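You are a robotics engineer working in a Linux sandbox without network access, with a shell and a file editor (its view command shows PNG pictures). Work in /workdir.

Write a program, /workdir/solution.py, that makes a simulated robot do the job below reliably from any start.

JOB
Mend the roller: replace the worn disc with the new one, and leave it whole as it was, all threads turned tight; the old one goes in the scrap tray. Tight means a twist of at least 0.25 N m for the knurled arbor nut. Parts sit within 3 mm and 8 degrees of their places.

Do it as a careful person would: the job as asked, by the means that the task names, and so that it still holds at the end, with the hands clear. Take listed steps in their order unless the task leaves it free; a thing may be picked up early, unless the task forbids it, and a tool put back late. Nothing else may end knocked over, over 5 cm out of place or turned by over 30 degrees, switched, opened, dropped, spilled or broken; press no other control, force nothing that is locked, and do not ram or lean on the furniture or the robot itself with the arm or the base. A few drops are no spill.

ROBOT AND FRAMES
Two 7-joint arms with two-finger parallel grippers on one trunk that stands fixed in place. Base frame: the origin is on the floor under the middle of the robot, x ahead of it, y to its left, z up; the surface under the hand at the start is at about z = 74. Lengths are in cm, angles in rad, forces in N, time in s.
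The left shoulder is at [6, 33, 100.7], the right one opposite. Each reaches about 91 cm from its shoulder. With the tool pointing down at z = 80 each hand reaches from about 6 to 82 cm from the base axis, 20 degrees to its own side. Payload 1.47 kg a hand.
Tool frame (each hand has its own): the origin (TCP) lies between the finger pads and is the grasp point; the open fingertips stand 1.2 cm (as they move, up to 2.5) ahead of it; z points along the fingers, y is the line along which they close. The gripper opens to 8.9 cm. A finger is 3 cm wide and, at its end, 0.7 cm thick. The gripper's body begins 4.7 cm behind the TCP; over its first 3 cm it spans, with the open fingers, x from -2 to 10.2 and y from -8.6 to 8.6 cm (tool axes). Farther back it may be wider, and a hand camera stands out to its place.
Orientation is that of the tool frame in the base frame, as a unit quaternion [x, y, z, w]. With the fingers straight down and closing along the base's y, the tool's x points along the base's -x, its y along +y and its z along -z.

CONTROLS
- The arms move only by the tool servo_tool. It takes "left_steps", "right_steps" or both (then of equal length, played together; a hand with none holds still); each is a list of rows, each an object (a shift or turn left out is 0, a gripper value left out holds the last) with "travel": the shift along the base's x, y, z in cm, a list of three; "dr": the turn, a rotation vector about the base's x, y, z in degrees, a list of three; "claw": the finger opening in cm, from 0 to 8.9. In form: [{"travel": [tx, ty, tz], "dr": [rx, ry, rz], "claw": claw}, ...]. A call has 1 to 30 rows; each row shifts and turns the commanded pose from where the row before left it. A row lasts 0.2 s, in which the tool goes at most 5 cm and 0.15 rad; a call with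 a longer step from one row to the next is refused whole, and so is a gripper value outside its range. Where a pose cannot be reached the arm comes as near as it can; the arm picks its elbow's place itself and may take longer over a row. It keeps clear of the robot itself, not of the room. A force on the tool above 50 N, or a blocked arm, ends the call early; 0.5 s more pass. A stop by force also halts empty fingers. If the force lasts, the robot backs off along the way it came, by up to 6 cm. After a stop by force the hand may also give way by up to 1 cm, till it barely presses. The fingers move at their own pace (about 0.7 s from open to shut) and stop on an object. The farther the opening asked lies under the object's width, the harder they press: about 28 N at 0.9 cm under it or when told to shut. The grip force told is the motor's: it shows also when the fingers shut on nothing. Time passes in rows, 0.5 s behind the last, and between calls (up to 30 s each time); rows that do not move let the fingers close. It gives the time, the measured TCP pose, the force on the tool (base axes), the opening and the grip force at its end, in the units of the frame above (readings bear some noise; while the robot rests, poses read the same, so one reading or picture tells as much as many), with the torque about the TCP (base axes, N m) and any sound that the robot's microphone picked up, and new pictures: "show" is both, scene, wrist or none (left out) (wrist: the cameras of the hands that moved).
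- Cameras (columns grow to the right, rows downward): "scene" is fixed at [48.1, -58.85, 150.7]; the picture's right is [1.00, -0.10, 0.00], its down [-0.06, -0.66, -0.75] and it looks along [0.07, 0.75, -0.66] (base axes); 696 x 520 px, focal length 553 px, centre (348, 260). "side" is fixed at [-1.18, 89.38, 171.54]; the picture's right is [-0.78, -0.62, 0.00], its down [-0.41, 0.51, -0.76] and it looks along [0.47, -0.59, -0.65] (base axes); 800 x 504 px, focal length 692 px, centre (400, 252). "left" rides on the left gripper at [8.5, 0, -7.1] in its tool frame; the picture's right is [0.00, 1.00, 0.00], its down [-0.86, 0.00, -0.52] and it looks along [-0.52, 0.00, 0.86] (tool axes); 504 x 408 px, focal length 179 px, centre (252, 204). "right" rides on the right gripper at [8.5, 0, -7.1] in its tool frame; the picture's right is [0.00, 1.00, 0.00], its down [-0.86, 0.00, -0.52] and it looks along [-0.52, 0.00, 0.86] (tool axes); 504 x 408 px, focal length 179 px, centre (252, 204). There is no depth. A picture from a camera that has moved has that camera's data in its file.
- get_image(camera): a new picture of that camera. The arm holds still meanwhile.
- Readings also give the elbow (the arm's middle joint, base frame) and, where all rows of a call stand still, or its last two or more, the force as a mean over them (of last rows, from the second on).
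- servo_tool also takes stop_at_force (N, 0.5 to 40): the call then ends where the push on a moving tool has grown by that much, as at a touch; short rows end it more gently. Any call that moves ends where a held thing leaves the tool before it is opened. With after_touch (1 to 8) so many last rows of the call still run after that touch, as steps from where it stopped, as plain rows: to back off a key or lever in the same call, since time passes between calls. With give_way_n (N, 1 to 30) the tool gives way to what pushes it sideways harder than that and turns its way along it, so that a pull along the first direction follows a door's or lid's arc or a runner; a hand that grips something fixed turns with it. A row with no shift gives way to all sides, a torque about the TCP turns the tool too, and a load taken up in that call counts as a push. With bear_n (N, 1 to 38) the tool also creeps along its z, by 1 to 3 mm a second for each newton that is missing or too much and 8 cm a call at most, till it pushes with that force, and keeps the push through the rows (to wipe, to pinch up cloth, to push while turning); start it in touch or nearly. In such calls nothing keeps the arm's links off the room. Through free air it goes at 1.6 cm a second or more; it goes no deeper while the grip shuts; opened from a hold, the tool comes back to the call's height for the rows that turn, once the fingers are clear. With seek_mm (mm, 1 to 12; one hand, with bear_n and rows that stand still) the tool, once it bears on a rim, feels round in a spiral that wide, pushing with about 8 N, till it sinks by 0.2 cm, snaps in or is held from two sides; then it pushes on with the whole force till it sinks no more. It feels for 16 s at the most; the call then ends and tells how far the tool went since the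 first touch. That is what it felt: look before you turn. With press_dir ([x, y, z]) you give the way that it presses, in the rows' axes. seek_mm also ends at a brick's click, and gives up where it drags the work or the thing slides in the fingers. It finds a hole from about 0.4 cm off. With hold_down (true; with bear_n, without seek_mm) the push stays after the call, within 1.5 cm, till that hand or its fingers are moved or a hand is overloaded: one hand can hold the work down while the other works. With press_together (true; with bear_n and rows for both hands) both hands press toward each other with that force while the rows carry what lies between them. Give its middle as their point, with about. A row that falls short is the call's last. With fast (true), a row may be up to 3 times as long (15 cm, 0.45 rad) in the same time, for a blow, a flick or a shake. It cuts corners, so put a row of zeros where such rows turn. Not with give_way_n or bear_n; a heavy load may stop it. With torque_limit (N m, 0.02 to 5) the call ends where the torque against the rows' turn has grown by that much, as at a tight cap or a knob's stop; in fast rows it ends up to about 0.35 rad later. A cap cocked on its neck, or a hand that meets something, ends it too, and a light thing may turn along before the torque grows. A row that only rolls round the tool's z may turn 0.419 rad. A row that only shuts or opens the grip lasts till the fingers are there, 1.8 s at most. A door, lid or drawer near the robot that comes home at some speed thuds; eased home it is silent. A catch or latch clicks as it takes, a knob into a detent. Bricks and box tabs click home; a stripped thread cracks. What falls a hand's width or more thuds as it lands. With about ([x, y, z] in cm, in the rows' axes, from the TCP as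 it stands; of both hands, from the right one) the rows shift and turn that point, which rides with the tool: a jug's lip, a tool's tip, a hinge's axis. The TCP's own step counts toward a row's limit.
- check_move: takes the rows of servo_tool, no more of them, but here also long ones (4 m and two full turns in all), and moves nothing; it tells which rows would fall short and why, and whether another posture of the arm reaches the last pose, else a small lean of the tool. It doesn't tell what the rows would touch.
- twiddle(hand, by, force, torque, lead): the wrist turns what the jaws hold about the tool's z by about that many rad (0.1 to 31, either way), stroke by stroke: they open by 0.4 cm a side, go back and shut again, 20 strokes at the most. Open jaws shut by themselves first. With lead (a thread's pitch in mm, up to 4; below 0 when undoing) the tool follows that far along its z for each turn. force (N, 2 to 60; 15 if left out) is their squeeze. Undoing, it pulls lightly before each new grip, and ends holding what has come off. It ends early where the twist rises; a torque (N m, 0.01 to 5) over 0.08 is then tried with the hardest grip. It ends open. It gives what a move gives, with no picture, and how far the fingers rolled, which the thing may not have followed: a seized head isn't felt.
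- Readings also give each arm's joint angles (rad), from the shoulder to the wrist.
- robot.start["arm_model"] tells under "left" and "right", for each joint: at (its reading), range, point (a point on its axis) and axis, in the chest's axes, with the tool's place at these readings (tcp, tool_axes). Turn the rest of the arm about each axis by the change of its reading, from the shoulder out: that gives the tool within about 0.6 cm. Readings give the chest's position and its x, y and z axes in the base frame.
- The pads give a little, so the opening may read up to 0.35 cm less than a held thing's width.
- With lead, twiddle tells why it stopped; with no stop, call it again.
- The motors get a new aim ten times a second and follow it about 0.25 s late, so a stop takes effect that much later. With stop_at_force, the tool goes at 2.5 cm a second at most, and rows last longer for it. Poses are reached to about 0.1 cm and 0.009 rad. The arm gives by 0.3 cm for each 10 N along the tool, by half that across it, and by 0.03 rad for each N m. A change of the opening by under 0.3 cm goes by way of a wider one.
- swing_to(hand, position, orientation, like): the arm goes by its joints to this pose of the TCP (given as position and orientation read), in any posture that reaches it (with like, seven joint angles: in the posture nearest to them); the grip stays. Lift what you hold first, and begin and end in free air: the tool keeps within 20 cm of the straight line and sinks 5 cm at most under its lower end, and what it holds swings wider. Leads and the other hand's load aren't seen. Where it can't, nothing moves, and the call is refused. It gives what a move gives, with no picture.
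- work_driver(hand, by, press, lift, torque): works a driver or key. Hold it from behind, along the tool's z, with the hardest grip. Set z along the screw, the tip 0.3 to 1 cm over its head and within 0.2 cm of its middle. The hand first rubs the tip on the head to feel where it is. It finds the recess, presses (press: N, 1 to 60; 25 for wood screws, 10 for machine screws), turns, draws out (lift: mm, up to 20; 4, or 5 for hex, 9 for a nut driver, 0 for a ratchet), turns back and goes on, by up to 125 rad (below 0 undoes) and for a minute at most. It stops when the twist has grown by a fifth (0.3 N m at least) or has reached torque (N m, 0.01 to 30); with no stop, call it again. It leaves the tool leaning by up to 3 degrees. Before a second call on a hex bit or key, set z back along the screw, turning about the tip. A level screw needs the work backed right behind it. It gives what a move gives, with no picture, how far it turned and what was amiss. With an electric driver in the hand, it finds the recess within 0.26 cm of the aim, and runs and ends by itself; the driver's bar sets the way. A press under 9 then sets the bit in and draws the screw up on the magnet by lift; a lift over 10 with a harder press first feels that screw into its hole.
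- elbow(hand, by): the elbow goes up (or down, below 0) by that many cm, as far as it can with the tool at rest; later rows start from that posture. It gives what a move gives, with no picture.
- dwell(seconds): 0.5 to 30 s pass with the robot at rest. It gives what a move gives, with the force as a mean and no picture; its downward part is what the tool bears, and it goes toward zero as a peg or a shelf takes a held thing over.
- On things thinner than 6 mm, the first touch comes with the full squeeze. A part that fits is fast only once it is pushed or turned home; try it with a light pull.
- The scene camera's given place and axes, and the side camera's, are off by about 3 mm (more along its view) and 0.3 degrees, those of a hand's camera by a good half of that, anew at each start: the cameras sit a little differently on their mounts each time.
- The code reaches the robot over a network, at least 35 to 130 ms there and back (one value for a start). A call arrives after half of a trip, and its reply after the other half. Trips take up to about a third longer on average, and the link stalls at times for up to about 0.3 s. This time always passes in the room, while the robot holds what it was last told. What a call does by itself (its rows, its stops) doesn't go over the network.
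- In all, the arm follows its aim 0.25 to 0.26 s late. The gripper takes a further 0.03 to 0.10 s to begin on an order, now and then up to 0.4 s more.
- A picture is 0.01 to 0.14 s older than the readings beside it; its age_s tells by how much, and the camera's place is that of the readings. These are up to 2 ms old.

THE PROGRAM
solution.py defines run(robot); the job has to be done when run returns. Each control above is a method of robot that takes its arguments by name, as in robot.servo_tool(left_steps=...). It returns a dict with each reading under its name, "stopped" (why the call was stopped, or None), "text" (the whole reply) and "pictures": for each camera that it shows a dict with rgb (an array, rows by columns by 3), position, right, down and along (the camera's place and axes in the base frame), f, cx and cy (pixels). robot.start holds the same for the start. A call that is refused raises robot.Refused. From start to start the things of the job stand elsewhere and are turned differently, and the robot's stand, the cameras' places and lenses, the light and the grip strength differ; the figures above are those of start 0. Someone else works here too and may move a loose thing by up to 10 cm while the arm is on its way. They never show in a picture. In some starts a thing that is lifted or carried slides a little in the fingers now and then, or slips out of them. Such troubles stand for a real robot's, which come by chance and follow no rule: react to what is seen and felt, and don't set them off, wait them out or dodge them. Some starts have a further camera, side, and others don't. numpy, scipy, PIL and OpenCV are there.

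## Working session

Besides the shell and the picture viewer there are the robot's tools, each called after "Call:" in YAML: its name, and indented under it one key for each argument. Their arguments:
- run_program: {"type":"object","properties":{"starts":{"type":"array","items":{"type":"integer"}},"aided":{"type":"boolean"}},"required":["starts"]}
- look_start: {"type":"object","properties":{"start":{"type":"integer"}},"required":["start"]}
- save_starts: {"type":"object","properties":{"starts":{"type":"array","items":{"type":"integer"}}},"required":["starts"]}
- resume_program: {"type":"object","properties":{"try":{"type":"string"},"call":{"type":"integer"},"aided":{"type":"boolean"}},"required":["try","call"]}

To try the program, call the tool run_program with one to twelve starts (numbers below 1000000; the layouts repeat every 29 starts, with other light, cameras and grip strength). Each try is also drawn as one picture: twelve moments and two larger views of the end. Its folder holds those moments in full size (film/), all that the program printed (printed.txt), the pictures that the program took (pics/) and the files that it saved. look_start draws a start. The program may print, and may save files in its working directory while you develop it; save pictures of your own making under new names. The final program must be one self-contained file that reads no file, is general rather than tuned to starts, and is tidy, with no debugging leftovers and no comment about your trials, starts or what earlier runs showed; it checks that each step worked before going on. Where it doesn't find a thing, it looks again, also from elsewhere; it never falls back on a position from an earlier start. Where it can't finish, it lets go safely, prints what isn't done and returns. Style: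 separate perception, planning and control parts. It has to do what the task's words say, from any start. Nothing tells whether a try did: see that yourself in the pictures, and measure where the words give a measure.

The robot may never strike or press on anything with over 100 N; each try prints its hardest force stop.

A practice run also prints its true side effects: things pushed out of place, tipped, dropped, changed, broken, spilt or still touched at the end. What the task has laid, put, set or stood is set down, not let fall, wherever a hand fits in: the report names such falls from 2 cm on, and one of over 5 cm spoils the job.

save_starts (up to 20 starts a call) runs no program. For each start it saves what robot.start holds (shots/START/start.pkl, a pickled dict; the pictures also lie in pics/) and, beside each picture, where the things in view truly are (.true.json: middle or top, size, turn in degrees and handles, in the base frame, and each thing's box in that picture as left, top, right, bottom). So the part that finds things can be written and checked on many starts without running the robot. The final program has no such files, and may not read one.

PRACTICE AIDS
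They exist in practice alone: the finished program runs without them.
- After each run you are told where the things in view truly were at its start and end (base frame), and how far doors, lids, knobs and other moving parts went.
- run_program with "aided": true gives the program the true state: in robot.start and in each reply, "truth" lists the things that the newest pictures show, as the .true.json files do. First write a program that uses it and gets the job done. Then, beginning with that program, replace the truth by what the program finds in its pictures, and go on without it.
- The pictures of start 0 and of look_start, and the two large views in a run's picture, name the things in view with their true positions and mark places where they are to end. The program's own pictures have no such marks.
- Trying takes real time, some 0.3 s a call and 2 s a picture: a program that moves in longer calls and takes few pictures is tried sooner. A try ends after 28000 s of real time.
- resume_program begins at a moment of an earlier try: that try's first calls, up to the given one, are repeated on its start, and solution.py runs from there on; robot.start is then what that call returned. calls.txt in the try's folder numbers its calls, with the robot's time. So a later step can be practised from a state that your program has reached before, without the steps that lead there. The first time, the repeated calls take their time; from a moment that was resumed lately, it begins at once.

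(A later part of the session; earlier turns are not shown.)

```bash
cd /workdir; ls; cat build.sh; wc -l src/*; ls runs | tail -20; tail -60 runs/024_start7/log.txt
```

```text
build.sh
clean.py
dev
exp
old
pics
runs
shots
solution.py
src
start0
#!/bin/bash
# build.sh [dev]
cd /workdir
cat src/a_head.py <(echo) src/b_perception.py <(echo) src/c_planning.py <(echo) src/d_control.py <(echo) src/e_job.py | python3 -c "
import sys,re
s=sys.stdin.read()
s=re.sub(r'\n{3,}','\n\n\n',s)
sys.stdout.write(s)" > clean.py
if [ "$1" = dev ]; then cat clean.py dev/tail.py > solution.py; else cp clean.py solution.py; fi
python3 -c "import ast;ast.parse(open('solution.py').read())" && wc -l solution.py
  184 src/a_head.py
  554 src/b_perception.py
  484 src/c_planning.py
  226 src/d_control.py
  517 src/e_job.py
 1965 total
022_start72
022_start73
022_start74
022_start75
022_start76
022_start77
022_start78
022_start79
022_start80
023_start0
023_start14
023_start16
023_start17
023_start2
023_start3
023_start4
023_start5
023_start7
023_start9
024_start7
#29 t766 l 6r [-0.37, 0.01, 2.47] g10.0 -> p[44.67, 1.1, 80.75] h-22.1 lean[8.4, 0.0] F[-0.5, 0.1, -3.1] gap3.97 q7 0.2  
     grip [([1.1, 0.0, 2.75], [0.0, 0.0])]
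>> put_down left [37.5, -6.0, 73.96]
#30 check every row is in reach
#31 t768 l 5r [0.0, 0.0, 9.4] g- -> p[44.78, 1.13, 90.2] h-22.1 lean[8.4, -0.1] F[0.1, 0.2, -2.4] gap3.97 q7 0.3  
#32 t770 l 7r [-7.97, -6.27, -7.24] g- -> p[36.86, -5.23, 82.82] h-50.7 lean[0.1, -0.0] F[-0.6, -0.7, -2.2] gap3.97 q7 -0.2  
#33 t772 l 9r [-0.05, 0.09, -4.41] g4.0 -> p[36.83, -4.94, 78.53] h-51.2 lean[-0.1, 0.0] F[0.1, 0.1, -1.8] gap3.97 q7 -0.2  
#34 t775 l 17r [-0.02, -0.2, -1.62] g4.0 -> p[36.76, -5.16, 77.82] h-51.2 lean[0.1, -0.0] F[-0.2, 0.2, -1.9] gap3.97 q7 -0.2 STOP stopped in row 10 (left hand): the force on the tool changed by as much as  
#35 t776 l 1r [0.0, 0.0, 0.0] claw 5.4 g- -> p[36.85, -5.07, 77.83] h-51.2 lean[0.1, -0.0] F[-0.2, 0.5, -0.1] gap5.38 q7 -0.2  
#36 t777 l 4r [0.0, 0.0, 1.5] g10.0 -> p[36.74, -5.07, 79.31] h-51.2 lean[0.2, -0.1] F[-0.1, 0.7, -0.8] gap5.38 q7 -0.2  
>> pick right worn disc
#37 t779 l 7r [0.0, 0.0, 19.65] g- -> p[36.75, -5.08, 99.1] h-51.2 lean[0.2, 0.4] F[0.5, 0.1, -0.3] gap5.38 q7 -0.0  
#38 t783 l 16r [-6.75, 43.08, 12.9] g- -> p[29.92, 37.99, 111.97] h11.8 lean[0.0, -0.1] F[0.3, 0.1, -0.2] gap5.38 q7 0.6  
#39 t786 r 15r [7.44, 31.9, -29.05] claw 6.0 g- -> p[37.51, -5.95, 82.84] h40.4 lean[-0.2, 0.2] F[0.4, 0.4, -0.5] gap6.02 q7 0.0  
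#40 t788 r dwell g- -> p[37.53, -5.98, 82.88] h40.4 lean[-0.1, 0.2] F[-0.5, 0.6, 0.0] gap6.02 q7 0.0  
#41 image right
     find worn disc r2.5 () {} -> [37.44, -5.97, 76.16] turn -14.9 tilt [-0.3, -0.2] sup 0.88  TRUE [37.5, -6.1, 76.2] yaw -14 tilt 0
#42 t790 r 7r [-0.08, 0.01, -3.27] g5.0 -> p[37.35, -6.08, 79.64] h40.7 lean[0.1, 0.0] F[-0.1, -0.8, 0.3] gap6.02 q7 0.1  
#43 t791 r dwell g- -> p[37.35, -6.08, 79.66] h40.7 lean[0.1, 0.0] F[-0.9, 0.8, 0.2] gap6.02 q7 0.1  
#44 image right
     find worn disc r2.5 () {} -> [37.52, -5.88, 76.16] turn -14.2 tilt [-0.4, -0.2] sup 0.78  TRUE [37.5, -6.1, 76.2] yaw -14 tilt 0
#45 t793 r 4r [0.18, 0.2, -1.85] g5.0 -> p[37.53, -5.69, 77.86] h40.7 lean[0.0, -0.1] F[-0.8, -0.1, -0.6] gap6.02 q7 0.1  
#46 t794 r dwell g- -> p[37.54, -5.69, 77.86] h40.7 lean[0.1, 0.0] F[0.6, 0.3, -0.9] gap6.02 q7 0.1  
#47 image right
     find worn disc r2.5 () {} -> [37.56, -5.78, 76.16] turn -12.7 tilt [-0.4, -0.3] sup 0.73  TRUE [37.5, -6.1, 76.2] yaw -14 tilt 0
#48 t795 r 3r [0.03, -0.08, -0.05] g5.0 -> p[37.55, -5.9, 77.74] h40.7 lean[-0.2, -0.4] F[0.4, -0.9, -0.5] gap6.02 q7 0.1  
#49 t797 r 3r [0.02, 0.13, 0.07] g5.0 -> p[37.6, -5.78, 77.88] h40.7 lean[0.1, 0.0] F[0.7, 0.0, -0.9] gap6.02 q7 0.1  
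#50 t798 r 1r [0.0, 0.0, 0.0] claw 2.6 g- -> p[37.6, -5.77, 77.88] h40.7 lean[0.1, 0.0] F[0.0, 0.5, 0.4] gap3.94 q7 0.1  
#51 t799 r dwell g- -> p[37.6, -5.78, 77.88] h40.7 lean[0.1, 0.0] F[-0.3, -0.2, -0.6] gap3.94 q7 0.1  
#52 image right
     find worn disc r1.0 () {'coloured': False} -> [37.45, -5.66, 76.16] turn -13.5 tilt [-0.3, -0.3] sup 0.67  TRUE [37.4, -6.0, 76.2] yaw -14 tilt 0
#53 t800 r 3r [0.0, 0.0, 5.08] g- -> p[37.6, -5.74, 82.85] h40.7 lean[0.0, 0.0] F[-0.3, -0.6, -2.1] gap3.94 q7 0.0  
#54 t805 r 19r [35.43, -4.81, 7.11] g- -> p[73.03, -10.65, 89.91] h42.1 lean[-0.3, 0.0] F[-0.7, 0.5, -2.7] gap3.94 q7 -0.4  
#55 t806 r dwell g- -> p[73.03, -10.68, 89.98] h42.1 lean[-0.3, 0.0] F[0.9, 0.0, -1.6] gap3.94 q7 -0.4  
#56 image right
     tray 1 ([73.5, -10.0, 74.36], 84) [([73.3, -10.0, 74.4], 82.0)]
#57 t808 r 4r [0.63, 0.57, -6.1] g- -> p[73.64, -10.1, 83.85] h43.1 lean[0.1, -0.3] F[0.6, 0.6, -1.4] gap3.94 q7 -0.4  
#58 t809 r 2r [0.02, -0.01, -0.89] g5.0 -> p[73.62, -10.03, 82.99] h42.7 lean[-0.5, -0.1] F[-0.4, -0.5, -1.4] gap3.94 q7 -0.4  
#59 t810 r dwell g- -> p[73.62, -10.03, 83.02] h42.7 lean[-0.5, -0.1] F[0.0, 0.2, -2.5] gap3.94 q7 -0.4  
#60 image right
     tray 1 ([73.5, -10.0, 74.36], 84) [([73.3, -10.0, 74.4], 82.0)]
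>> put_down right [73.37, -10.04, 74.36]
#61 check every row is in reach
#62 t812 r 2r [0.0, 0.0, 0.89] g- -> p[73.66, -9.94, 83.82] h42.6 lean[-0.5, -0.1] F[-0.7, 0.4, -1.8] gap3.94 q7 -0.4  
#63 t813 r 2r [-0.13, -0.21, 0.06] g- -> p[73.46, -10.23, 83.93] h43.1 lean[-0.3, -0.2] F[0.0, -0.2, -2.0] gap3.94 q7 -0.4  
#64 t814 r 2r [0.07, 0.08, -0.97] g5.0 -> p[73.59, -10.17, 83.02] h42.6 lean[-0.4, -0.3] F[0.3, 0.4, -1.7] gap3.94 q7 -0.4  
#65 t817 r 9r [-0.06, 0.02, -4.14] g4.0 -> p[73.51, -10.13, 78.85] h43.0 lean[-0.2, -0.2] F[-0.2, 0.2, -1.9] gap3.94 q7 -0.4  
#66 t819 r 15r [0.02, -0.02, -1.47] g4.0 -> p[73.56, -10.13, 78.29] h43.0 lean[-0.2, -0.2] F[1.0, 0.5, -1.8] gap3.94 q7 -0.4 STOP stopped in row 10 (right hand): the force on the tool changed by as much as 
#67 t820 r 1r [0.0, 0.0, 0.0] claw 5.4 g- -> p[73.57, -10.13, 78.32] h43.0 lean[-0.2, -0.2] F[-0.1, 1.0, 0.0] gap5.43 q7 -0.4  
#68 t822 r 4r [0.0, 0.0, 1.5] g10.0 -> p[73.52, -10.1, 79.73] h43.0 lean[-0.2, -0.2] F[0.1, -0.8, 0.3] gap5.43 q7 -0.4  
#69 t823 r 3r [0.0, 0.0, 6.23] claw 8.9 g- -> p[73.59, -10.23, 86.07] h43.0 lean[-0.1, -0.3] F[-0.7, 0.2, -0.2] gap8.88 q7 -0.4  
#70 t824 r dwell g- -> p[73.57, -10.23, 86.02] h43.0 lean[-0.2, -0.2] F[0.8, -1.0, 0.5] gap8.88 q7 -0.4  
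#71 image right
     tray 1 ([73.0, -10.0, 74.36], 84) [([73.3, -10.0, 74.4], 82.0)]
     find worn disc r4.0 () {} -> [73.07, -10.34, 76.16] turn -11.5 tilt [0.0, 0.0] sup 0.88  TRUE [73.4, -10.3, 76.6] yaw -12 tilt 0
     find worn disc r4.0 () {} -> [73.22, -10.19, 76.56] turn -10.6 tilt [-0.2, -0.2] sup 0.89  TRUE [73.4, -10.3, 76.6] yaw -12 tilt 0
>> leave
#72 t827 r 5r [-3.1, -1.04, 12.94] g- -> p[70.27, -11.14, 98.98] h43.0 lean[-0.2, -0.2] F[-0.6, 0.2, -0.3] gap8.88 q7 -0.4  
#73 t831 r 17r [-40.27, -26.86, 13.02] g- -> p[30.26, -38.07, 112.0] h-12.1 lean[0.1, 0.1] F[-0.8, 0.7, -0.1] gap8.88 q7 0.0  
real s 221
```

```bash
cd /workdir; cat src/a_head.py src/c_planning.py
```

```text
"""Mend the brush roller.

The nut, the flange and the discs and spacers above the worn disc come off the arbor and
wait on the bench, the worn disc goes into the scrap tray, the new one takes its place, and
the rest goes back in reverse order before the nut is turned tight.

Lengths are in cm, angles in rad, forces in N. The file has four parts: perception
(pictures to poses), planning (poses to hand poses), control (the arms) and the job.
"""
from contextlib import suppress
from dataclasses import dataclass, field, replace
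from functools import cache, cached_property
from itertools import combinations, product

import cv2
import numpy as np
from scipy import linalg, ndimage, optimize
from scipy.spatial.transform import Rotation, Slerp

UP = np.array([0.0, 0.0, 1.0])
DOWNWARD = np.diag([1.0, -1.0, -1.0])   # half a turn about x
SIXTH = np.pi / 3


@dataclass(frozen=True)
class Kind:
    """A ring-shaped part. Its frame lies in the middle of its top face, x toward a corner of the bore."""
    name: str
    steps: tuple        # (radius, height) of its cylinders from the top down; the fingers grip the first
    grip_depth: float   # how far the fingertips go under the top face
    bore: float = 1.03  # the bore's mean radius
    hexagonal: bool = True
    fringed: bool = False   # whether the blurred tips of the bristles count as its outline

    @property
    def radius(self):
        return self.steps[0][0]

    @property
    def extent(self):
        return max(radius for radius, _ in self.steps)

    @property
    def height(self):
        return sum(height for _, height in self.steps)

    @property
    def has_brush(self):
        return self.extent > self.radius

    @property
    def reversible(self):
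        return len(self.steps) == 1

    @property
    def opening(self):
        """The gap at which the fingers stand clear of the part."""
        return 2 * self.radius + 1.4

    @cached_property
    def cylinders(self):
        """The radius, the top and the bottom of each step."""
        levels = -np.cumsum([0.0] + [height for _, height in self.steps])
        return [(radius, top, bottom) for (radius, _), top, bottom in zip(self.steps, levels, levels[1:])]

    @cached_property
    def corners(self):
        """Points on all its rims."""
        return np.vstack([circle(radius, 24, z) for radius, *levels in self.cylinders for z in levels])

    def middle(self, pose):
        return pose.apply(-self.height / 2 * UP)

    def levels(self, pose):
        """The heights of its lowest and its highest point."""
        heights = pose.apply(self.corners)[:, 2]
        return heights.min(), heights.max()

    def overturned(self, pose):
        """The pose of the part in the same place with its faces swapped."""
        return pose @ Pose(DOWNWARD, -self.height * UP)

    def stood(self, attitude, spot):
        """The pose in which the part, so turned, rests on a level floor with its middle over that spot."""
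        pose = Pose(attitude, np.zeros(3))
        return pose.shifted(spot - np.append(self.middle(pose)[:2], self.levels(pose)[0]))


HUB_HEIGHT, BRUSH_THICKNESS = 1.0, 1.2
NUT = Kind("nut", ((2.02, 1.35), (1.4, 0.65)), 1.6, bore=0.67, hexagonal=False)
FLANGE = Kind("flange", ((2.7, 1.0),), 0.8)
SPACER = Kind("spacer", ((2.0, 1.0),), 0.8)
DISC = Kind("disc", ((2.0, HUB_HEIGHT), (5.0, BRUSH_THICKNESS)), 0.8)
WORN = replace(DISC, name="worn disc")

BENCH_Z = 74.0          # roughly; it is measured before anything is gripped
ARBOR_HEIGHT = 19.0     # the stud's end, flush with the tight nut, over the bench
STUD_LENGTH = 2.1       # from the stud's end down to the hexagon
PITCH = 0.175
THREAD_START = 1.0      # a loose nut rests this far above its tight place
BORE_APOTHEM = 0.975
CHAMFER = 0.07
CLAMP_RADIUS = 2.6      # of the plates that hold a disc's bristles
PLATE_SIDE, PLATE_HEIGHT = 12.0, 1.5
TRAY_SIDE, TRAY_HEIGHT, TRAY_FLOOR = 16.0, 3.5, 0.4


class Failure(Exception):
    """The job cannot go on."""


class Mishap(Exception):
    """A step went wrong in a way that another look and another try can mend."""


@dataclass(frozen=True)
class Pose:
    R: np.ndarray
    p: np.ndarray

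    @staticmethod
    def level(position, turn=0.0):
        return Pose(spin(turn * UP), np.array(position, float))

    def __matmul__(self, other):
        return Pose(self.R @ other.R, self.R @ other.p + self.p)

    def inverse(self):
        return Pose(self.R.T, -self.R.T @ self.p)

    def apply(self, points):
        return points @ self.R.T + self.p

    def shifted(self, shift):
        return Pose(self.R, self.p + shift)

    def at_height(self, z):
        return self.shifted((z - self.p[2]) * UP)

    @property
    def turn(self):
        """The direction of the x axis, seen from above."""
        return np.arctan2(self.R[1, 0], self.R[0, 0])

    @property
    def tilt(self):
        """The angle between the z axis and straight up."""
        return np.arccos(np.clip(self.R[2, 2], -1.0, 1.0))


def spin(vector):
    return Rotation.from_rotvec(vector).as_matrix()


def spin_vector(matrix):
    return Rotation.from_matrix(matrix).as_rotvec()


def wrap(angle, period=2 * np.pi):
    return (angle + period / 2) % period - period / 2


def length(vector):
    return np.linalg.norm(vector, axis=-1)


def unit(vector):
    return vector / np.maximum(length(vector), 1e-9)[..., None]


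def toward(heading):
    return np.array([np.cos(heading), np.sin(heading), 0.0])


def circle(radius, count, z=0.0):
    angles = np.arange(count) * 2 * np.pi / count
    return np.column_stack([radius * np.cos(angles), radius * np.sin(angles), np.full(count, z)])


def finger_reach(gap):
    """How far the fingertips stand ahead of the TCP at this opening."""
    return np.interp(gap, [0, 2, 3, 4, 5, 6, 7, 8.9], [2.45, 2.55, 2.52, 2.45, 2.33, 2.15, 1.9, 1.25])



# -------------------------------------------------------------------------------- planning

SHOULDERS = {"left": np.array([6.0, 33.0, 100.7]), "right": np.array([6.0, -33.0, 100.7])}
ARM_SPAN, WRIST_OUT, WRIST_UP = 64.75, 7.6, 24.7    # shoulder to wrist; wrist to TCP with the fingers down
CRAMPED = 22.0          # a hand keeps this far from its shoulder and ahead of the trunk
HEADINGS = np.linspace(-2.3, 2.3, 23)               # the wrist's range, as against the shoulder's bearing
HOVER = 9.0             # the TCP's height over the bench at which a held part clears the tray
OPEN = 8.9
ON_ARBOR, IN_HAND, ON_BENCH, ASKEW, LOST = "on the arbor", "in the hand", "on the bench", "askew", "lost"

# Where on the pads a part's middle may lie: (along the tool's x, short of the fingertips).
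PAD_SPOTS = ((0.0, 0.8), (0.0, 0.3), (1.1, 0.8), (-1.1, 0.8), (1.1, 0.3), (-1.1, 0.3), (1.25, 0.15), (-1.25, 0.15))

# A disc on its back is too wide for the fingers. One fingertip goes under its brush and tips it up; it is
# then held by the edge and laid over. The fingertip's stations are (distance short of the middle, height).
SHOVEL_GAP, SHOVEL_CANT = 3.2, np.pi / 4
SCOOP = ((6.2, 0.6), (3.9, 0.6), (3.5, 1.4), (2.9, 2.6), (2.0, 4.2), (0.9, 5.8), (-0.5, 6.9), (-1.3, 6.5))
LAY = ((2.3, 6.0), (2.3, 4.0), (3.2, 2.2), (6.5, 2.2))


def hand_pose(position, heading, slant=0.0, cant=0.0):
    """Fingers down with the camera's side toward `heading`; a slant raises that side, a cant lowers the +y finger."""
    return Pose(spin(heading * UP) @ DOWNWARD @ spin([cant, slant, 0.0]), np.array(position, float))


@cache
def hand_hull(gap):
    """Points on the fingers, the gripper's body, the camera and the wrist, in the tool frame."""
    half = gap / 2
    boxes = (((-1.5, 1.5), (half, half + 0.7), (0.5, finger_reach(gap))),
             ((-1.5, 1.5), (half, half + 1.7), (-2.5, 0.5)),
             ((-2.0, 2.0), (0.0, half + 4.2), (-7.0, -2.5)),
             ((-2.7, 11.0), (0.0, 2.5), (-12.0, -4.3)),
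             ((-7.0, 0.0), (0.0, 3.0), (-13.0, -7.5)),
             ((-4.0, 4.0), (0.0, 6.0), (-18.0, -7.0)),
             ((-7.0, 7.0), (0.0, 7.0), (-33.0, -18.0)))
    points = np.array([point for box in boxes
                       for point in product(*(np.linspace(low, high, int((high - low) / 3) + 2) for low, high in box))])
    return np.vstack([points, points * [1, -1, 1]])


def forearm_hull(side, hand):
    """Points under the forearm, which rises from the wrist toward the elbow."""
    wrist = hand.apply(-WRIST_UP * UP)
    along = unit(SHOULDERS[side] + 25.0 * UP - wrist)
    return np.vstack([wrist + distance * along + circle(5.0, 6, -4.0) for distance in (8.0, 16.0, 24.0)])


def bearing(side, position):
    """The direction from the shoulder; as a heading, it leaves the wrist in the middle of its range."""
    return np.arctan2(position[1] - SHOULDERS[side][1], position[0] - SHOULDERS[side][0])


def reach_left(side, xy, z):
    """How much farther out than this a hand with its fingers down could go at that height."""
    rise = z + WRIST_UP - SHOULDERS[side][2]
    return np.sqrt(ARM_SPAN ** 2 - rise ** 2) + WRIST_OUT - length(xy[..., :2] - SHOULDERS[side][:2])


def overreach(side, hand):
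    """How much too far out a hand of any attitude is."""
    upright = hand.apply(-WRIST_UP * UP) - WRIST_UP * UP
    needed = WRIST_OUT * (1 + hand.R[2, 2]) + 3.0 * length(hand.R[:2, 2])
    return max(needed - reach_left(side, upright, upright[2]), 0.0)


def within_reach(side, hand):
    """The pose, shifted toward the shoulder or away from it as far as the arm needs."""
    outward = max(CRAMPED - length((hand.p - SHOULDERS[side])[:2]), 0.0) - overreach(side, hand)
    return hand.shifted(outward * toward(bearing(side, hand.p)) + [max(CRAMPED - hand.p[0], 0.0), 0.0, 0.0])


def rest_pose(side):
    position = [30.0, np.sign(SHOULDERS[side][1]) * 38.0, BENCH_Z + 38.0]
    return hand_pose(position, bearing(side, position))


def survey_poses():
    """Poses high over the bench from which the hands' cameras look across it."""
    for x, y in ((42.0, 12.0), (52.0, 35.0)):
        for side in SHOULDERS:
            position = [x, np.sign(SHOULDERS[side][1]) * y, BENCH_Z + 38.0]
            for offset in (2.2, -2.2):
                yield side, hand_pose(position, bearing(side, position) + offset)


def arch(heights):
    """The lowest line without dips that passes over these evenly spaced heights."""
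    places = np.arange(len(heights))
    return np.max([np.interp(places, pair, heights[list(pair)], left=0.0, right=0.0)
                   for pair in combinations(places, 2)], axis=0)


# A grip is the pose of a held part in the tool frame.

def grip_height(kind, top):
    """The TCP's height for gripping an upright part whose top face is at `top`."""
    return top - kind.grip_depth + finger_reach(2 * kind.radius)


def pinch(way, overlap):
    """The grip on the edge of a disc's brush; the hub is on the side `way` of the tool's y."""
    place = [0.0, way * (HUB_HEIGHT + BRUSH_THICKNESS / 2), finger_reach(BRUSH_THICKNESS) + DISC.extent - overlap]
    return Pose(spin([-way * np.pi / 2, 0.0, 0.0]), np.array(place))


def is_pinch(grip):
    return abs(grip.R[1, 2]) > 0.7


def grip_width(kind, grip):
    return BRUSH_THICKNESS if is_pinch(grip) else 2 * kind.radius


@cache
def grips(kind):
    """Ways to hold a part: across its rim at any angle, and a disc also by the edge of its brush."""
    hull, tips = hand_hull(2 * kind.radius), finger_reach(2 * kind.radius)
    centred = Pose.level(kind.steps[0][1] / 2 * UP)
    across = [Pose(spin([0.0, angle, 0.0]) @ DOWNWARD, np.array([x, 0.0, tips - depth])) @ centred
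              for angle in np.arange(32) * np.pi / 16 for x, depth in PAD_SPOTS]
    if not kind.has_brush:
        return across
    over_brush = [grip for grip in across if grip.inverse().apply(hull)[:, 2].min() > 0.05 - HUB_HEIGHT]
    return over_brush + [pinch(1, 1.0), pinch(-1, 1.0)]


def levelling(grip):
    """The slant and the cant with which a hand on the bench brings its load nearest to upright."""
    axis = grip.R[:, 2]
    if is_pinch(grip):
        return 0.0, -np.sign(axis[1]) * SHOVEL_CANT
    return np.clip(np.arctan2(axis[0], -axis[2]), -0.5, 0.9), 0.0


def shovel_path(spot, heading, cant, stations):
    """The poses of a canted hand whose lower fingertip passes the stations for a disc over this spot."""
    hand = hand_pose(spot, heading, cant=cant)
    tip = hand.R @ [0.0, np.sign(cant) * SHOVEL_GAP / 2, finger_reach(SHOVEL_GAP)]
    ahead = toward(heading + np.sign(cant) * np.pi / 2)
    return [hand.shifted(height * UP - short * ahead - tip) for short, height in stations]


def set_down_path(kind, grip, spot, heading):
    """The hand's pose at which its load touches down on this spot, and those by which it then withdraws."""
    slant, cant = levelling(grip)
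    if cant:
        return shovel_path(spot, heading, cant, LAY)
    hand = kind.stood(hand_pose(spot, heading, slant).R @ grip.R, spot) @ grip.inverse()
    return [hand.shifted(max(spot[2] - hand.apply(hand_hull(2 * kind.radius))[:, 2].min(), 0.0) * UP)]


@dataclass
class Plan:
    """A hand's poses at a part on the bench, with its opening there and the grip, if any, that it gets."""
    path: list
    opening: float
    grip: Pose = None
    cost: float = 0.0


def direct_grasps(kind, pose):
    """Plans to take a part as it lies, which cost the more the less they allow it to be righted."""
    floor = kind.levels(pose)[0]
    for face in [pose, kind.overturned(pose)][:1 + kind.reversible]:
        steepest = np.arctan2(face.R[2, 1], face.R[2, 0])
        for grip in grips(kind):
            width = grip_width(kind, grip)
            left_over = (hand_pose(np.zeros(3), 0.0, *levelling(grip)) @ grip).tilt
            for turn in steepest + np.arange(16) * np.pi / 8:
                hand = face @ Pose.level(np.zeros(3), turn) @ grip.inverse()
                lean = np.pi - hand.tilt
                if lean < 1.0 and hand.apply(hand_hull(width))[:, 2].min() > floor + 0.1:
                    cost = 3.0 * max(left_over - 0.4, 0.0) + 0.5 * (lean + left_over) + 2.0 * abs(hand.R[2, 1])
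                    cost += 0.6 * abs(kind.middle(grip)[0]) - 0.3 * (finger_reach(width) - kind.middle(grip)[2])
                    yield Plan([hand.shifted(-2.5 * hand.R[:, 2]), hand], width + 2.0, grip, cost)


def scoops(kind, pose):
    """Plans to take a disc that lies on its back, from the sides where its brush stands off the floor."""
    floor, rim = kind.levels(pose)[0], pose.apply(circle(kind.extent, 48, -HUB_HEIGHT))
    for heading, way in product(np.arange(24) * np.pi / 12, (1, -1)):
        ahead = toward(heading + way * np.pi / 2)
        edge = rim[np.argmin(rim @ ahead)]
        raised = edge[2] - HUB_HEIGHT - floor
        if raised > -0.15:
            spot = np.append((edge + kind.extent * ahead)[:2], floor + max(raised, 0.0))
            yield Plan(shovel_path(spot, heading, way * SHOVEL_CANT, SCOOP), SHOVEL_GAP, pinch(way, 1.0), abs(raised))


@dataclass(eq=False)
class Part:
    kind: Kind
    pose: Pose          # where it was last seen or put
< truncated lines 380-403 >
...side.max(axis=-1), 0.0) - self.radius

    def room(self, points):
        return np.maximum(self.beside(points), points[:, 2] - self.top.p[2]).min()


@dataclass
class Layout:
    """What is known of the work place, and where the hands may go in it."""
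    arbor: np.ndarray           # the stud's end
    tray: Pose
    parts: list
    plate: Pose = None
    grid: BenchMap = None
    open_map: np.ndarray = None
    blocked: list = field(default_factory=list)
    axis_places: list = field(default_factory=list)
    hexagon_turns: list = field(default_factory=list)

    @property
    def bench(self):
        return self.arbor[2] - ARBOR_HEIGHT

    def map_bench(self, views):
        """Sets the tray and the new disc at the bench's height, and maps the plate and the bare bench."""
        spare, = self.parts
        spare.pose = spare.pose.at_height(self.bench + DISC.height)
        self.tray = self.tray.at_height(self.bench + TRAY_FLOOR)
        self.grid = BenchMap(self.bench)
        self.plate = find_plate(self.grid, views, self.arbor[:2])
        known = [(self.arbor[:2], 10.5), (spare.place, DISC.extent + 2.0), (self.tray.p[:2], 14.0)]
        self.open_map = open_bench(self.grid, views, known)

    def nearest_side(self, xy):
        return max(SHOULDERS, key=lambda side: reach_left(side, xy, self.bench))

    def reaches(self, side, xy):
        uncramped = min(xy[0], length(xy[:2] - SHOULDERS[side][:2])) > CRAMPED
        return uncramped and reach_left(side, xy, self.bench + HOVER) > 0.7

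    def side_for(self, xy):
        """The side that works at the arbor if it reaches this place too, else the one that does better."""
        sides = [self.nearest_side(self.arbor), *SHOULDERS]
        return next((side for side in sides if self.reaches(side, xy)), self.nearest_side(xy))

    def mapped(self, points):
        """How far the points lie inside the bench that is known to be open."""
        return self.grid.value(self.open_map, points[:, :2])

    # The arbor

    @property
    def travel_height(self):
        """The TCP's height at which a held part passes over the stud."""
        heights = self.arbor[2] + np.arange(4.4, 6.05, 0.1)
        reached = reach_left(self.nearest_side(self.arbor), self.arbor, heights) > 0.05
        return heights[reached].max(initial=heights[0])

    def note_axis(self, pose):
        """Takes in the pose that a part had on the arbor."""
        self.axis_places.append(pose.p[:2])
        self.arbor = np.append(np.median(self.axis_places, axis=0), self.arbor[2])

    @property
    def hexagon_turn(self):
        turns = np.array(self.hexagon_turns)
        middle = min(turns, key=lambda turn: np.abs(wrap(turns - turn, SIXTH)).sum())
        return middle + np.median(wrap(turns - middle, SIXTH))

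    def arbor_hand(self, z, offset=0.0):
        return hand_pose([*self.arbor[:2], z], bearing(self.nearest_side(self.arbor), self.arbor) + offset)

    def calibration_poses(self, attempt):
        """Poses just over the nut: two beside it, which tell the camera's distance, and four round its axis."""
        spread = 1.0 - 0.2 * (attempt % 3)
        beside = [self.arbor_hand(self.arbor[2] + 2.2) @ Pose.level([-4.0, y / spread, 0.0]) for y in (4.0, -4.0)]
        return beside + [self.arbor_hand(self.arbor[2] + 1.9, spread * offset) for offset in (-0.8, -2.2, 0.8, 2.2)]

    def threading_hand(self, kind, grip, top, twist):
        """The hand's pose that brings the held part, level and in line with the arbor, to the height `top`."""
        turn = (self.arbor_hand(top) @ grip).turn
        if kind.hexagonal:
            turn += wrap(self.hexagon_turn - turn, SIXTH)
        return Pose.level([*self.arbor[:2], top], turn + twist) @ grip.inverse()

    # Keeping clear

    def blocks(self, but=None):
        """The obstacles on the bench, leaving out the given part."""
        stack = min([part.seat - part.kind.height for part in self.parts if part.seat and part.where != ON_ARBOR],
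                    default=self.arbor[2])
        stud, half = Pose.level(self.arbor), TRAY_SIDE / 2
        blocks = [Block(stud, 1.3), Block(stud.at_height(stack), DISC.extent + 0.3),
                  Block(self.plate, 0.2, (PLATE_SIDE / 2, PLATE_SIDE / 2))]
        blocks += [Block(self.tray @ Pose.level(half * toward(turn) + (TRAY_HEIGHT - TRAY_FLOOR) * UP, turn), 0.6,
                         (0.0, half)) for turn in np.arange(4) * np.pi / 2]
        blocks += [Block(Pose.level([*part.place, part.kind.levels(part.pose)[1]]), part.kind.extent)
                   for part in self.parts if part.where in (ON_BENCH, ASKEW) and part is not but]
        return blocks + [Block(Pose.level([*xy, self.bench + TRAY_HEIGHT]), 3.0) for xy in self.blocked]

    def clear_heights(self, hands, hull, margin):
        """For each of these poses, the least height of the TCP at which the hull keeps this margin."""
        blocks, heights = self.blocks(), []
        for hand in hands:
            points = hand.at_height(0.0).apply(hull)
            tops = np.max([np.where(block.beside(points) < margin, block.top.p[2], self.bench) for block in blocks],
                          axis=0)
            tops[(self.mapped(points) < 0.0) & (points[:, 0] > self.arbor[0])] = self.travel_height
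            heights.append((tops + margin - points[:, 2]).max())
        return np.array(heights)

    def low_course(self, side, course, hull):
        """The poses of a course, at the least heights at which the hull passes over everything on the way."""
        ceiling = self.travel_height + max(hull[:, 2].max() - 4.5, 0.0)
        heights = np.maximum(self.clear_heights(course, hull, 2.5), self.bench + HOVER)
        heights[-1] = max(heights[-1], course[-1].p[2])
        heights = np.minimum(heights, ceiling)
        heights[0] = max(heights[0], course[0].p[2])
        return [within_reach(side, hand.at_height(z)) for hand, z in zip(course, arch(heights))]

    def ranked(self, side, plans, part, attempt=0):
        """(room, plan) for each plan, best first; later attempts favour other headings."""
        blocks, favoured = self.blocks(part), (0.0, 1.3, -1.3, 2.2, -2.2)[attempt % 5]
        rated = []
        for plan in plans:
            first = plan.path[0]
            swept = np.vstack([hand.apply(hand_hull(plan.opening)) for hand in plan.path] + [forearm_hull(side, first)])
            room = min(block.room(swept) for block in blocks)
            mapped = self.mapped(swept[swept[:, 0] > first.p[0] - 3.0]).min()
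            offset = wrap(first.turn - bearing(side, first.p))
            strain = 10.0 * max(abs(offset) - HEADINGS[-1] - 0.05, 0.0) + 2.0 * overreach(side, first)
            merit = min(room, 3.0) + 4.0 * min(room - 0.5, 0.0) + 0.4 * (min(mapped, 3.0) - abs(offset - favoured))
            rated.append((merit - strain - plan.cost, room, plan))
        return [entry[1:] for entry in sorted(rated, key=lambda entry: -entry[0])]

    # Taking up and setting down

    def upright_grasp(self, side, part, attempt=0):
        """The room and the plan for taking a part that lies flat, with the fingers straight down."""
        position = [*part.place, grip_height(part.kind, part.pose.p[2])]
        plans = [Plan([hand_pose(position, heading)], 2 * part.kind.radius + 2.0)
                 for heading in bearing(side, position) + HEADINGS]
        return self.ranked(side, plans, part, attempt)[0]

    def regrasps(self, side, part, attempt):
        """Plans, best first, to take a part that lies askew."""
        on_its_back = part.kind.has_brush and part.pose.tilt > 2.45
        plans = (scoops if on_its_back else direct_grasps)(part.kind, part.pose)
        return [plan for room, plan in self.ranked(side, plans, part, attempt) if room > -0.2]

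    def nudges(self, side, part, attempt):
        """Plans, best first, to push a part toward a freer place with the shut fingers."""
        kind, blocks, plans = part.kind, self.blocks(part), []
        lowest, highest = kind.levels(part.pose)
        middle = np.append(part.place, max(lowest + 0.4, (lowest + highest) / 2 - 1.0) + finger_reach(0.0))
        for way, aside in product(circle(1.0, 16), (0.0, 1.2, -1.2)):
            line = middle + aside * np.cross(UP, way) + np.linspace(-kind.extent - 3.0, 2.0, 4)[:, None] * way
            goal = middle + (kind.extent + 3.0) * way
            freedom = min(block.beside(goal) for block in blocks) - kind.extent
            if freedom > -3.0 and self.mapped(np.vstack([line, goal])).min() > 1.5:
                plans += [Plan([hand_pose(point, heading) for point in line], 0.0, cost=abs(aside) - min(freedom, 2.0))
                          for heading in bearing(side, middle) + HEADINGS[::2]]
        return [plan for room, plan in self.ranked(side, plans, part, attempt) if room > 0.1]

    def set_downs(self, side, part, grip, spot):
        """Plans, best first, to set a held part down on this spot."""
        opening = SHOVEL_GAP if is_pinch(grip) else part.kind.opening
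        plans = [Plan(set_down_path(part.kind, grip, spot, heading), opening)
                 for heading in bearing(side, spot) + HEADINGS]
        return [plan for _, plan in self.ranked(side, plans, part)]

    def free_spot(self, sides, part, near):
        """A spot on the bench, not far from `near` and with room round it, that all these hands reach."""
        xy = self.grid.xy
        room = np.min([block.beside(xy) for block in self.blocks(part)], axis=0)
        usable = (room > 6.5) & (length(xy - self.arbor[:2]) > 16.0) & (length(xy - self.tray.p[:2]) > TRAY_SIDE / 2)
        for side in sides:
            usable &= reach_left(side, xy, self.bench + HOVER) > 3.0
            usable &= np.minimum(xy[..., 0], length(xy - SHOULDERS[side][:2])) > CRAMPED + 5.0
        cost = length(xy - near) + 1.5 * np.maximum(13.0 - self.open_map, 0.0) + 1.5 * np.maximum(10.0 - room, 0.0)
        cost += 1.5 * np.maximum(np.abs(xy[..., 0] - self.arbor[0] + 10.0) - 9.0, 0.0)
        cost += 100 * (self.open_map < part.kind.extent + 1.0)
        if not usable.any():
            raise Failure("there is no free place on the bench")
        return np.append(self.grid.best(np.where(usable, -cost, -np.inf))[0], self.bench)

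    def tray_spot(self, side):
        """The spot nearest to the tray's middle at which this hand can lay a disc in it, or None."""
        shift = toward(bearing(side, self.tray.p)) * min(reach_left(side, self.tray.p, self.bench + HOVER) - 0.8, 0.0)
        return self.tray.p + shift if np.abs(shift @ self.tray.R).max() < 1.9 else None

    def over_tray(self, xy):
        return np.abs((xy - self.tray.p[:2]) @ self.tray.R[:2, :2]).max() < TRAY_SIDE / 2 - 0.5

    def in_tray(self, part):
        return self.over_tray(part.place) and part.kind.levels(part.pose)[1] < self.bench + TRAY_HEIGHT

    # Lost parts

    def unclaimed(self, part):
        """The cells on which the part is not to be mistaken for the roller or for another part."""
        alike = [other.place for other in self.parts if other is not part and other.where in (ON_BENCH, ASKEW)
                 and (other.kind is part.kind or part.kind in (NUT, FLANGE))]
        cells = length(self.grid.xy - self.arbor[:2]) > DISC.extent
        return np.all([cells] + [length(self.grid.xy - xy) > max(part.kind.extent, 2.5) for xy in alike], axis=0)

    @property
    def nooks(self):
        """The cells at the plate and the tray, where a part has little bare bench round it."""
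        return np.minimum(length(self.grid.xy - self.arbor[:2]), length(self.grid.xy - self.tray.p[:2])) < 11.0

    def vantages(self, part):
        """Poses from which to look for a lost part: over its last place, then ever farther round the roller."""
        stops = [(part.place, 1.5), (part.place, -1.5)]
        for radius, count in ((17.0, 6), (40.0, 10)):
            ring = self.arbor + circle(radius, count)
            ring = ring[self.mapped(ring) > 5.0, :2]
            stops += [(xy, 0.0) for xy in ring[np.argsort(length(ring - part.place))]]
        sides = [self.side_for(xy) for xy, _ in stops]
        return [(side, hand_pose([*xy, self.travel_height], bearing(side, xy) + offset))
                for side, (xy, offset) in zip(sides, stops)]

    def leads(self, part, sightings):
        """The places that are worth a close look, likeliest first."""
        if not sightings:
            return []
        places = np.array([part.kind.middle(seen.pose)[:2] for seen in sightings])
        merits = np.array([seen.support for seen in sightings]) - 0.02 * length(places - part.place)
        merits -= 0.5 * (self.mapped(places) < 3.0)
        return [places[index] for index in np.argsort(-merits) if merits[index] > -0.6]

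    def close_poses(self, side, xy, kind):
        """Three poses, as low as there is room for, from which the hand's camera sees this place."""
        hands = [hand_pose(np.append(xy, 0.0) - 2.5 * toward(heading), heading)
                 for heading in bearing(side, xy) + np.array([1.8, 0.0, -1.8])]
        heights = np.maximum(self.clear_heights(hands, hand_hull(OPEN), 1.5), self.bench + 2 * kind.extent + 3.5)
        return [hand.at_height(z) for hand, z in zip(hands, heights)]

    def floor_at(self, xy):
        return self.tray.p[2] if self.over_tray(xy) else self.bench

    def rest_height(self, part, pose):
        """The height of what the part would lie on in this pose."""
        place, lowest = part.kind.middle(pose)[:2], part.kind.levels(pose)[0]
        tops = [block.top.p[2] for block in self.blocks(part) if block.beside(place) < 0.0]
        return max([self.floor_at(place)] + [top for top in tops if top < lowest + 0.7])

    def credence(self, part, seen):
        """A close sighting's support, less where the part would not rest or the fingers have found nothing."""
        afloat = abs(part.kind.levels(seen.pose)[0] - self.rest_height(part, seen.pose)) > 0.7
        misses = sum(length(part.kind.middle(seen.pose)[:2] - xy) < 2.0 for xy in part.missed)
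        return seen.support - 0.6 * afloat - 0.3 * misses

    def note_fallen(self, part, pose):
        """Takes in the pose in which a lost part is seen, and whether it can be picked up as it lies."""
        kind = part.kind
        if kind.reversible and pose.tilt > np.pi / 2:
            pose = kind.overturned(pose)
        place, lowest, rest = kind.middle(pose)[:2], kind.levels(pose)[0], self.rest_height(part, pose)
        lean = np.cross(pose.R[:, 2], np.sign(pose.R[2, 2]) * UP)
        attitude = spin(lean * (length(lean) < 0.07)) @ pose.R
        part.pose = kind.stood(attitude, np.append(place, rest if lowest < rest + 0.7 else lowest))
        side = self.side_for(place)
        flat = part.pose.tilt < 0.01 and kind.levels(part.pose)[0] < self.floor_at(place) + 0.1
        handy = flat and self.reaches(side, place) and self.upright_grasp(side, part)[0] > 0.6
        part.where = ON_BENCH if handy else ASKEW
```

```bash
cd /workdir; cat src/d_control.py; sed -n 185,225p src/c_planning.py
```

```text
# --------------------------------------------------------------------------------- control

def rows_along(poses, step, eased=False):
    """Rows that lead through the poses, none longer than `step` or turning too far."""
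    places, turns = np.array([pose.p for pose in poses]), Rotation.from_matrix([pose.R for pose in poses])
    efforts = np.maximum(length(np.diff(places, axis=0)) / step, (turns[1:] * turns[:-1].inv()).magnitude() / 0.14)
    marks = np.append(0.0, np.cumsum(efforts + 1e-6))
    shares = np.linspace(0.0, 1.0, int(np.ceil(max(marks[-1], 1.0) * (1.5 if eased else 1.0))) + 1)
    times = marks[-1] * (shares * shares * (3 - 2 * shares) if eased else shares)
    places = np.column_stack([np.interp(times, marks, column) for column in places.T])
    return rows_between([Pose(*pair) for pair in zip(Slerp(marks, turns)(times).as_matrix(), places)])


def rows_between(poses):
    return [{"travel": (after.p - before.p).tolist(), "dr": np.degrees(spin_vector(after.R @ before.R.T)).tolist()}
            for before, after in zip(poses, poses[1:])]


class Rig:
    """The robot, its newest readings and its fixed cameras."""

    def __init__(self, robot):
        self.robot, self.readings = robot, robot.start
        self.balances = {camera: bench_colour(picture) for camera, picture in robot.start["pictures"].items()}

    def call(self, control, **arguments):
        try:
            return getattr(self.robot, control)(**arguments)
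        except self.robot.Refused as refusal:
            raise Mishap(f"{control} was refused: {refusal}") from None

    def do(self, control, **arguments):
        """Runs a control that gives readings; returns why it was stopped, if it was."""
        self.readings = self.call(control, **arguments)
        return self.readings["stopped"] or ""

    def picture(self, camera):
        return self.call("get_image", camera=camera)["pictures"][camera]

    def fixed_views(self, pictures=None):
        cameras = [camera for camera in self.balances if camera not in SHOULDERS]
        pictures = pictures or {camera: self.picture(camera) for camera in cameras}
        return [View(pictures[camera], camera_pose(pictures[camera]), self.balances[camera]) for camera in cameras]


class Arm:
    """One arm with its hand, its camera and the part that it holds."""

    def __init__(self, rig, side):
        self.rig, self.side = rig, side
        start = rig.robot.start
        model = start["arm_model"][side]
        self.wrist_sense = -np.sign(np.dot(model["axis"][-1], model["tool_axes"][2]))
        self.eye = self.pose.inverse() @ camera_pose(start["pictures"][side])
        self.first_posture = [*self.reading("joint angles")[:-1], 0.0]
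        self.load = self.grip = None
        self.hindered = False

    def reading(self, name):
        return np.array(self.rig.readings[f"{self.side}_{name}"], float)

    @property
    def pose(self):
        return Pose(Rotation.from_quat(self.reading("orientation")).as_matrix(), self.reading("position"))

    @property
    def gap(self):
        return float(self.reading("finger_gap"))

    @property
    def load_pose(self):
        return self.pose @ self.grip

    def hull(self, opening):
        """Points on the hand and its load, in the tool frame, for a move during which it goes to this opening."""
        parts = [hand_hull(round(self.gap, 1)), hand_hull(opening or round(self.gap, 1))]
        return np.vstack(parts + [self.grip.apply(self.load.kind.corners)] if self.load else parts)

    def view(self, picture):
        return View(picture, self.pose @ self.eye, self.rig.balances[self.side], self.pose, self.gap)

    def look(self):
        self.check_load(self.rig.do("dwell", seconds=0.5))
        return self.view(self.rig.picture(self.side))

    def check_load(self, stopped):
        if self.load and ("left the tool" in stopped or self.gap < grip_width(self.load.kind, self.grip) - 0.7):
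            name = self.load.kind.name
            self.release(LOST)
            raise Mishap(f"the {name} slipped out of the fingers")

    # Moves

    def play(self, rows, **options):
        """Runs the rows; tells whether they ran to their end."""
        for first in range(0, len(rows), 30):
            stopped = self.rig.do("servo_tool", **{f"{self.side}_steps": rows[first:first + 30]}, **options)
            self.check_load(stopped)
            if stopped:
                return False
        return True

    def course(self, goal):
        """Poses from the measured one to the goal, rolling the way that keeps the wrist in its range."""
        start = self.pose
        wrist = self.wrist_sense * self.reading("joint angles")[-1]
        swing = wrap(bearing(self.side, goal.p) - bearing(self.side, start.p))
        roll = wrap(wrist + goal.turn - start.turn - swing) - wrist + swing
        lean = spin_vector(spin(-roll * UP) @ goal.R @ start.R.T)
        return [Pose(spin(share * roll * UP) @ spin(share * lean) @ start.R, start.p + share * (goal.p - start.p))
                for share in np.linspace(0.0, 1.0, 15)]

    def first_feasible(self, plans):
        """The first plan whose path, entered from above, the robot says that this arm can follow; or None."""
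        for plan in plans:
            poses = self.course(within_reach(self.side, plan.path[0].shifted(5.0 * UP)))[::2] + plan.path
            verdict = self.rig.call("check_move", **{f"{self.side}_steps": rows_between(poses)})
            if "every row is in reach" in verdict["text"]:
                return plan
        return None

    def move_along(self, poses, opening=None):
        """A move through free air."""
        rows = rows_along([self.pose, *poses], 3.0 if self.load else 4.5, eased=True)
        if opening is not None:
            rows[0]["claw"] = float(opening)
        if not self.play(rows) or length(self.pose.p - poses[-1].p) > 1.2:
            self.hindered = True
            raise Mishap(f"the {self.side} hand did not get to where it was sent")

    def move(self, goal, opening=None):
        self.move_along(self.course(goal)[1:], opening)

    def unwind(self, goal):
        """Swings by the joints to the goal, in a posture like the first one; needs free air all round."""
        self.hindered = False
        self.check_load(self.rig.do("swing_to", hand=self.side, position=goal.p.tolist(), like=self.first_posture,
                                    orientation=Rotation.from_matrix(goal.R).as_quat().tolist()))

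    def approach(self, goal, step=0.5, guard=5.0):
        """A slow move that stops at a touch; tells whether it got there."""
        return self.play(rows_along([self.pose, goal], step), stop_at_force=guard)

    def lower_to(self, goal):
        if not self.approach(goal) or length(self.pose.p - goal.p) > 0.8:
            self.hindered = True
            raise Mishap(f"the {self.side} hand met something on its way down")

    def follow(self, path):
        """Slow moves through these poses; a touch on the way raises the rest of the path just clear of it."""
        raised = 0.0
        for pose in path:
            goal = pose.shifted(raised * UP)
            if length(self.pose.p - goal.p) > 3.0:
                self.approach(goal.shifted(unit(self.pose.p - goal.p)), step=0.4, guard=6.0)
            if not self.approach(goal, step=0.15, guard=6.0):
                raised += max(self.pose.p[2] - goal.p[2], 0.0) + 0.1
                self.approach(pose.shifted(raised * UP), step=0.15, guard=6.0)
            if length(self.pose.p - goal.p) > 0.9:
                raise Mishap(f"the {self.side} hand met something on its way")

    def settle(self, goal):
        for _ in range(2):
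            if length((self.pose.p - goal.p)[:2]) > 0.08:
                self.approach(goal, step=0.05)

    def rise(self, by):
        self.approach(self.pose.shifted(by * UP), guard=10.0)

    def feel_down(self, expected, beyond):
        """Lowers the hand past the expected pose till it touches; tells whether it did."""
        if self.pose.p[2] > expected.p[2] + 1.0 and not self.approach(expected.shifted(0.6 * UP), guard=4.0):
            self.rise(0.5)
        return not self.approach(expected.shifted(-beyond * UP), step=0.1, guard=4.0)

    def slide(self, by, step=0.3):
        """Moves a part along the arbor, easing off side loads; tells whether it went all the way."""
        goal, stops = self.pose.p[2] + by, 0
        while np.sign(by) * (goal - self.pose.p[2]) > 0.12 and stops < 3:
            side_load = self.reading("force")[:2]
            ease = np.clip(0.02 * side_load, -0.1, 0.1) * (length(side_load) > 1.5)
            height = self.pose.p[2]
            travel = np.append(ease, np.clip(goal - height, -2.0, 2.0))
            count = int(np.ceil(abs(travel[2]) / step))
            ended = self.play([{"travel": (travel / count).tolist()}] * count, stop_at_force=8.0)
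            stops += not ended or abs(self.pose.p[2] - height) < 0.5 * abs(travel[2])
        return stops < 3

    # The fingers

    def set_fingers(self, opening):
        self.play([{"claw": float(opening)}])

    def take(self, part, grip):
        """Shuts the fingers on the part with their full force, but so that they stop short if it is not there."""
        width = grip_width(part.kind, grip)
        self.set_fingers(max(width - 1.4, 0.0))
        if abs(self.gap - width + 0.05) > 0.35:
            self.set_fingers(width + 2.0)
            part.where = LOST
            part.missed.append(part.place)
            raise Mishap(f"the fingers did not close on the {part.kind.name}")
        self.load, self.grip, part.where = part, grip, IN_HAND
        part.missed.clear()

    def take_upright(self, part):
        """Takes a part that stands between the fingers, which centre it as they shut."""
        grip = self.pose.inverse() @ part.pose
        self.take(part, Pose(grip.R, grip.p * [1, 0, 1]))

    def release(self, where):
        part, self.load = self.load, None
        part.pose, part.where = self.load_pose, where
        self.set_fingers(SHOVEL_GAP if is_pinch(self.grip) else part.kind.opening)

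    def twiddle(self, rise, torque):
        """Turns the nut up or down its thread by that height, or till it stops; tells if the torque was reached."""
        way, goal = -float(np.sign(rise)), self.pose.p[2] + rise
        for _ in range(4):
            by = way * np.clip(abs(goal - self.pose.p[2]) / PITCH * 2 * np.pi, 4.0, 31.0)
            stopped = self.rig.do("twiddle", hand=self.side, by=float(by), force=20, torque=torque,
                                  lead=way * 10 * PITCH)
            if stopped or way * (self.pose.p[2] - goal) < 0.1:
                break
        return "torque" in stopped
        edge = rim[np.argmin(rim @ ahead)]
        raised = edge[2] - HUB_HEIGHT - floor
        if raised > -0.15:
            spot = np.append((edge + kind.extent * ahead)[:2], floor + max(raised, 0.0))
            yield Plan(shovel_path(spot, heading, way * SHOVEL_CANT, SCOOP), SHOVEL_GAP, pinch(way, 1.0), abs(raised))


@dataclass(eq=False)
class Part:
    kind: Kind
    pose: Pose          # where it was last seen or put
    where: str
    seat: float = None  # the height of its top face in the whole roller
    missed: list = field(default_factory=list)      # places at which the fingers have found nothing

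    @property
    def place(self):
        return self.kind.middle(self.pose)[:2]

    @property
    def is_seated(self):
        return self.pose.p[2] < self.seat + (THREAD_START + 0.4 if self.kind is NUT else 0.25)


@dataclass(frozen=True)
class Block:
    """An upright obstacle: a rectangle round the pose of its top, widened by a radius."""
    top: Pose
    radius: float
    half_sides: tuple = (0.0, 0.0)

    def beside(self, points):
        """How far the points lie outside it, seen from above."""
        outside = np.abs((points[..., :2] - self.top.p[:2]) @ self.top.R[:2, :2]) - self.half_sides
        return length(np.maximum(outside, 0.0)) + np.minimum(outside.max(axis=-1), 0.0) - self.radius

    def room(self, points):
        return np.maximum(self.beside(points), points[:, 2] - self.top.p[2]).min()


@dataclass
```

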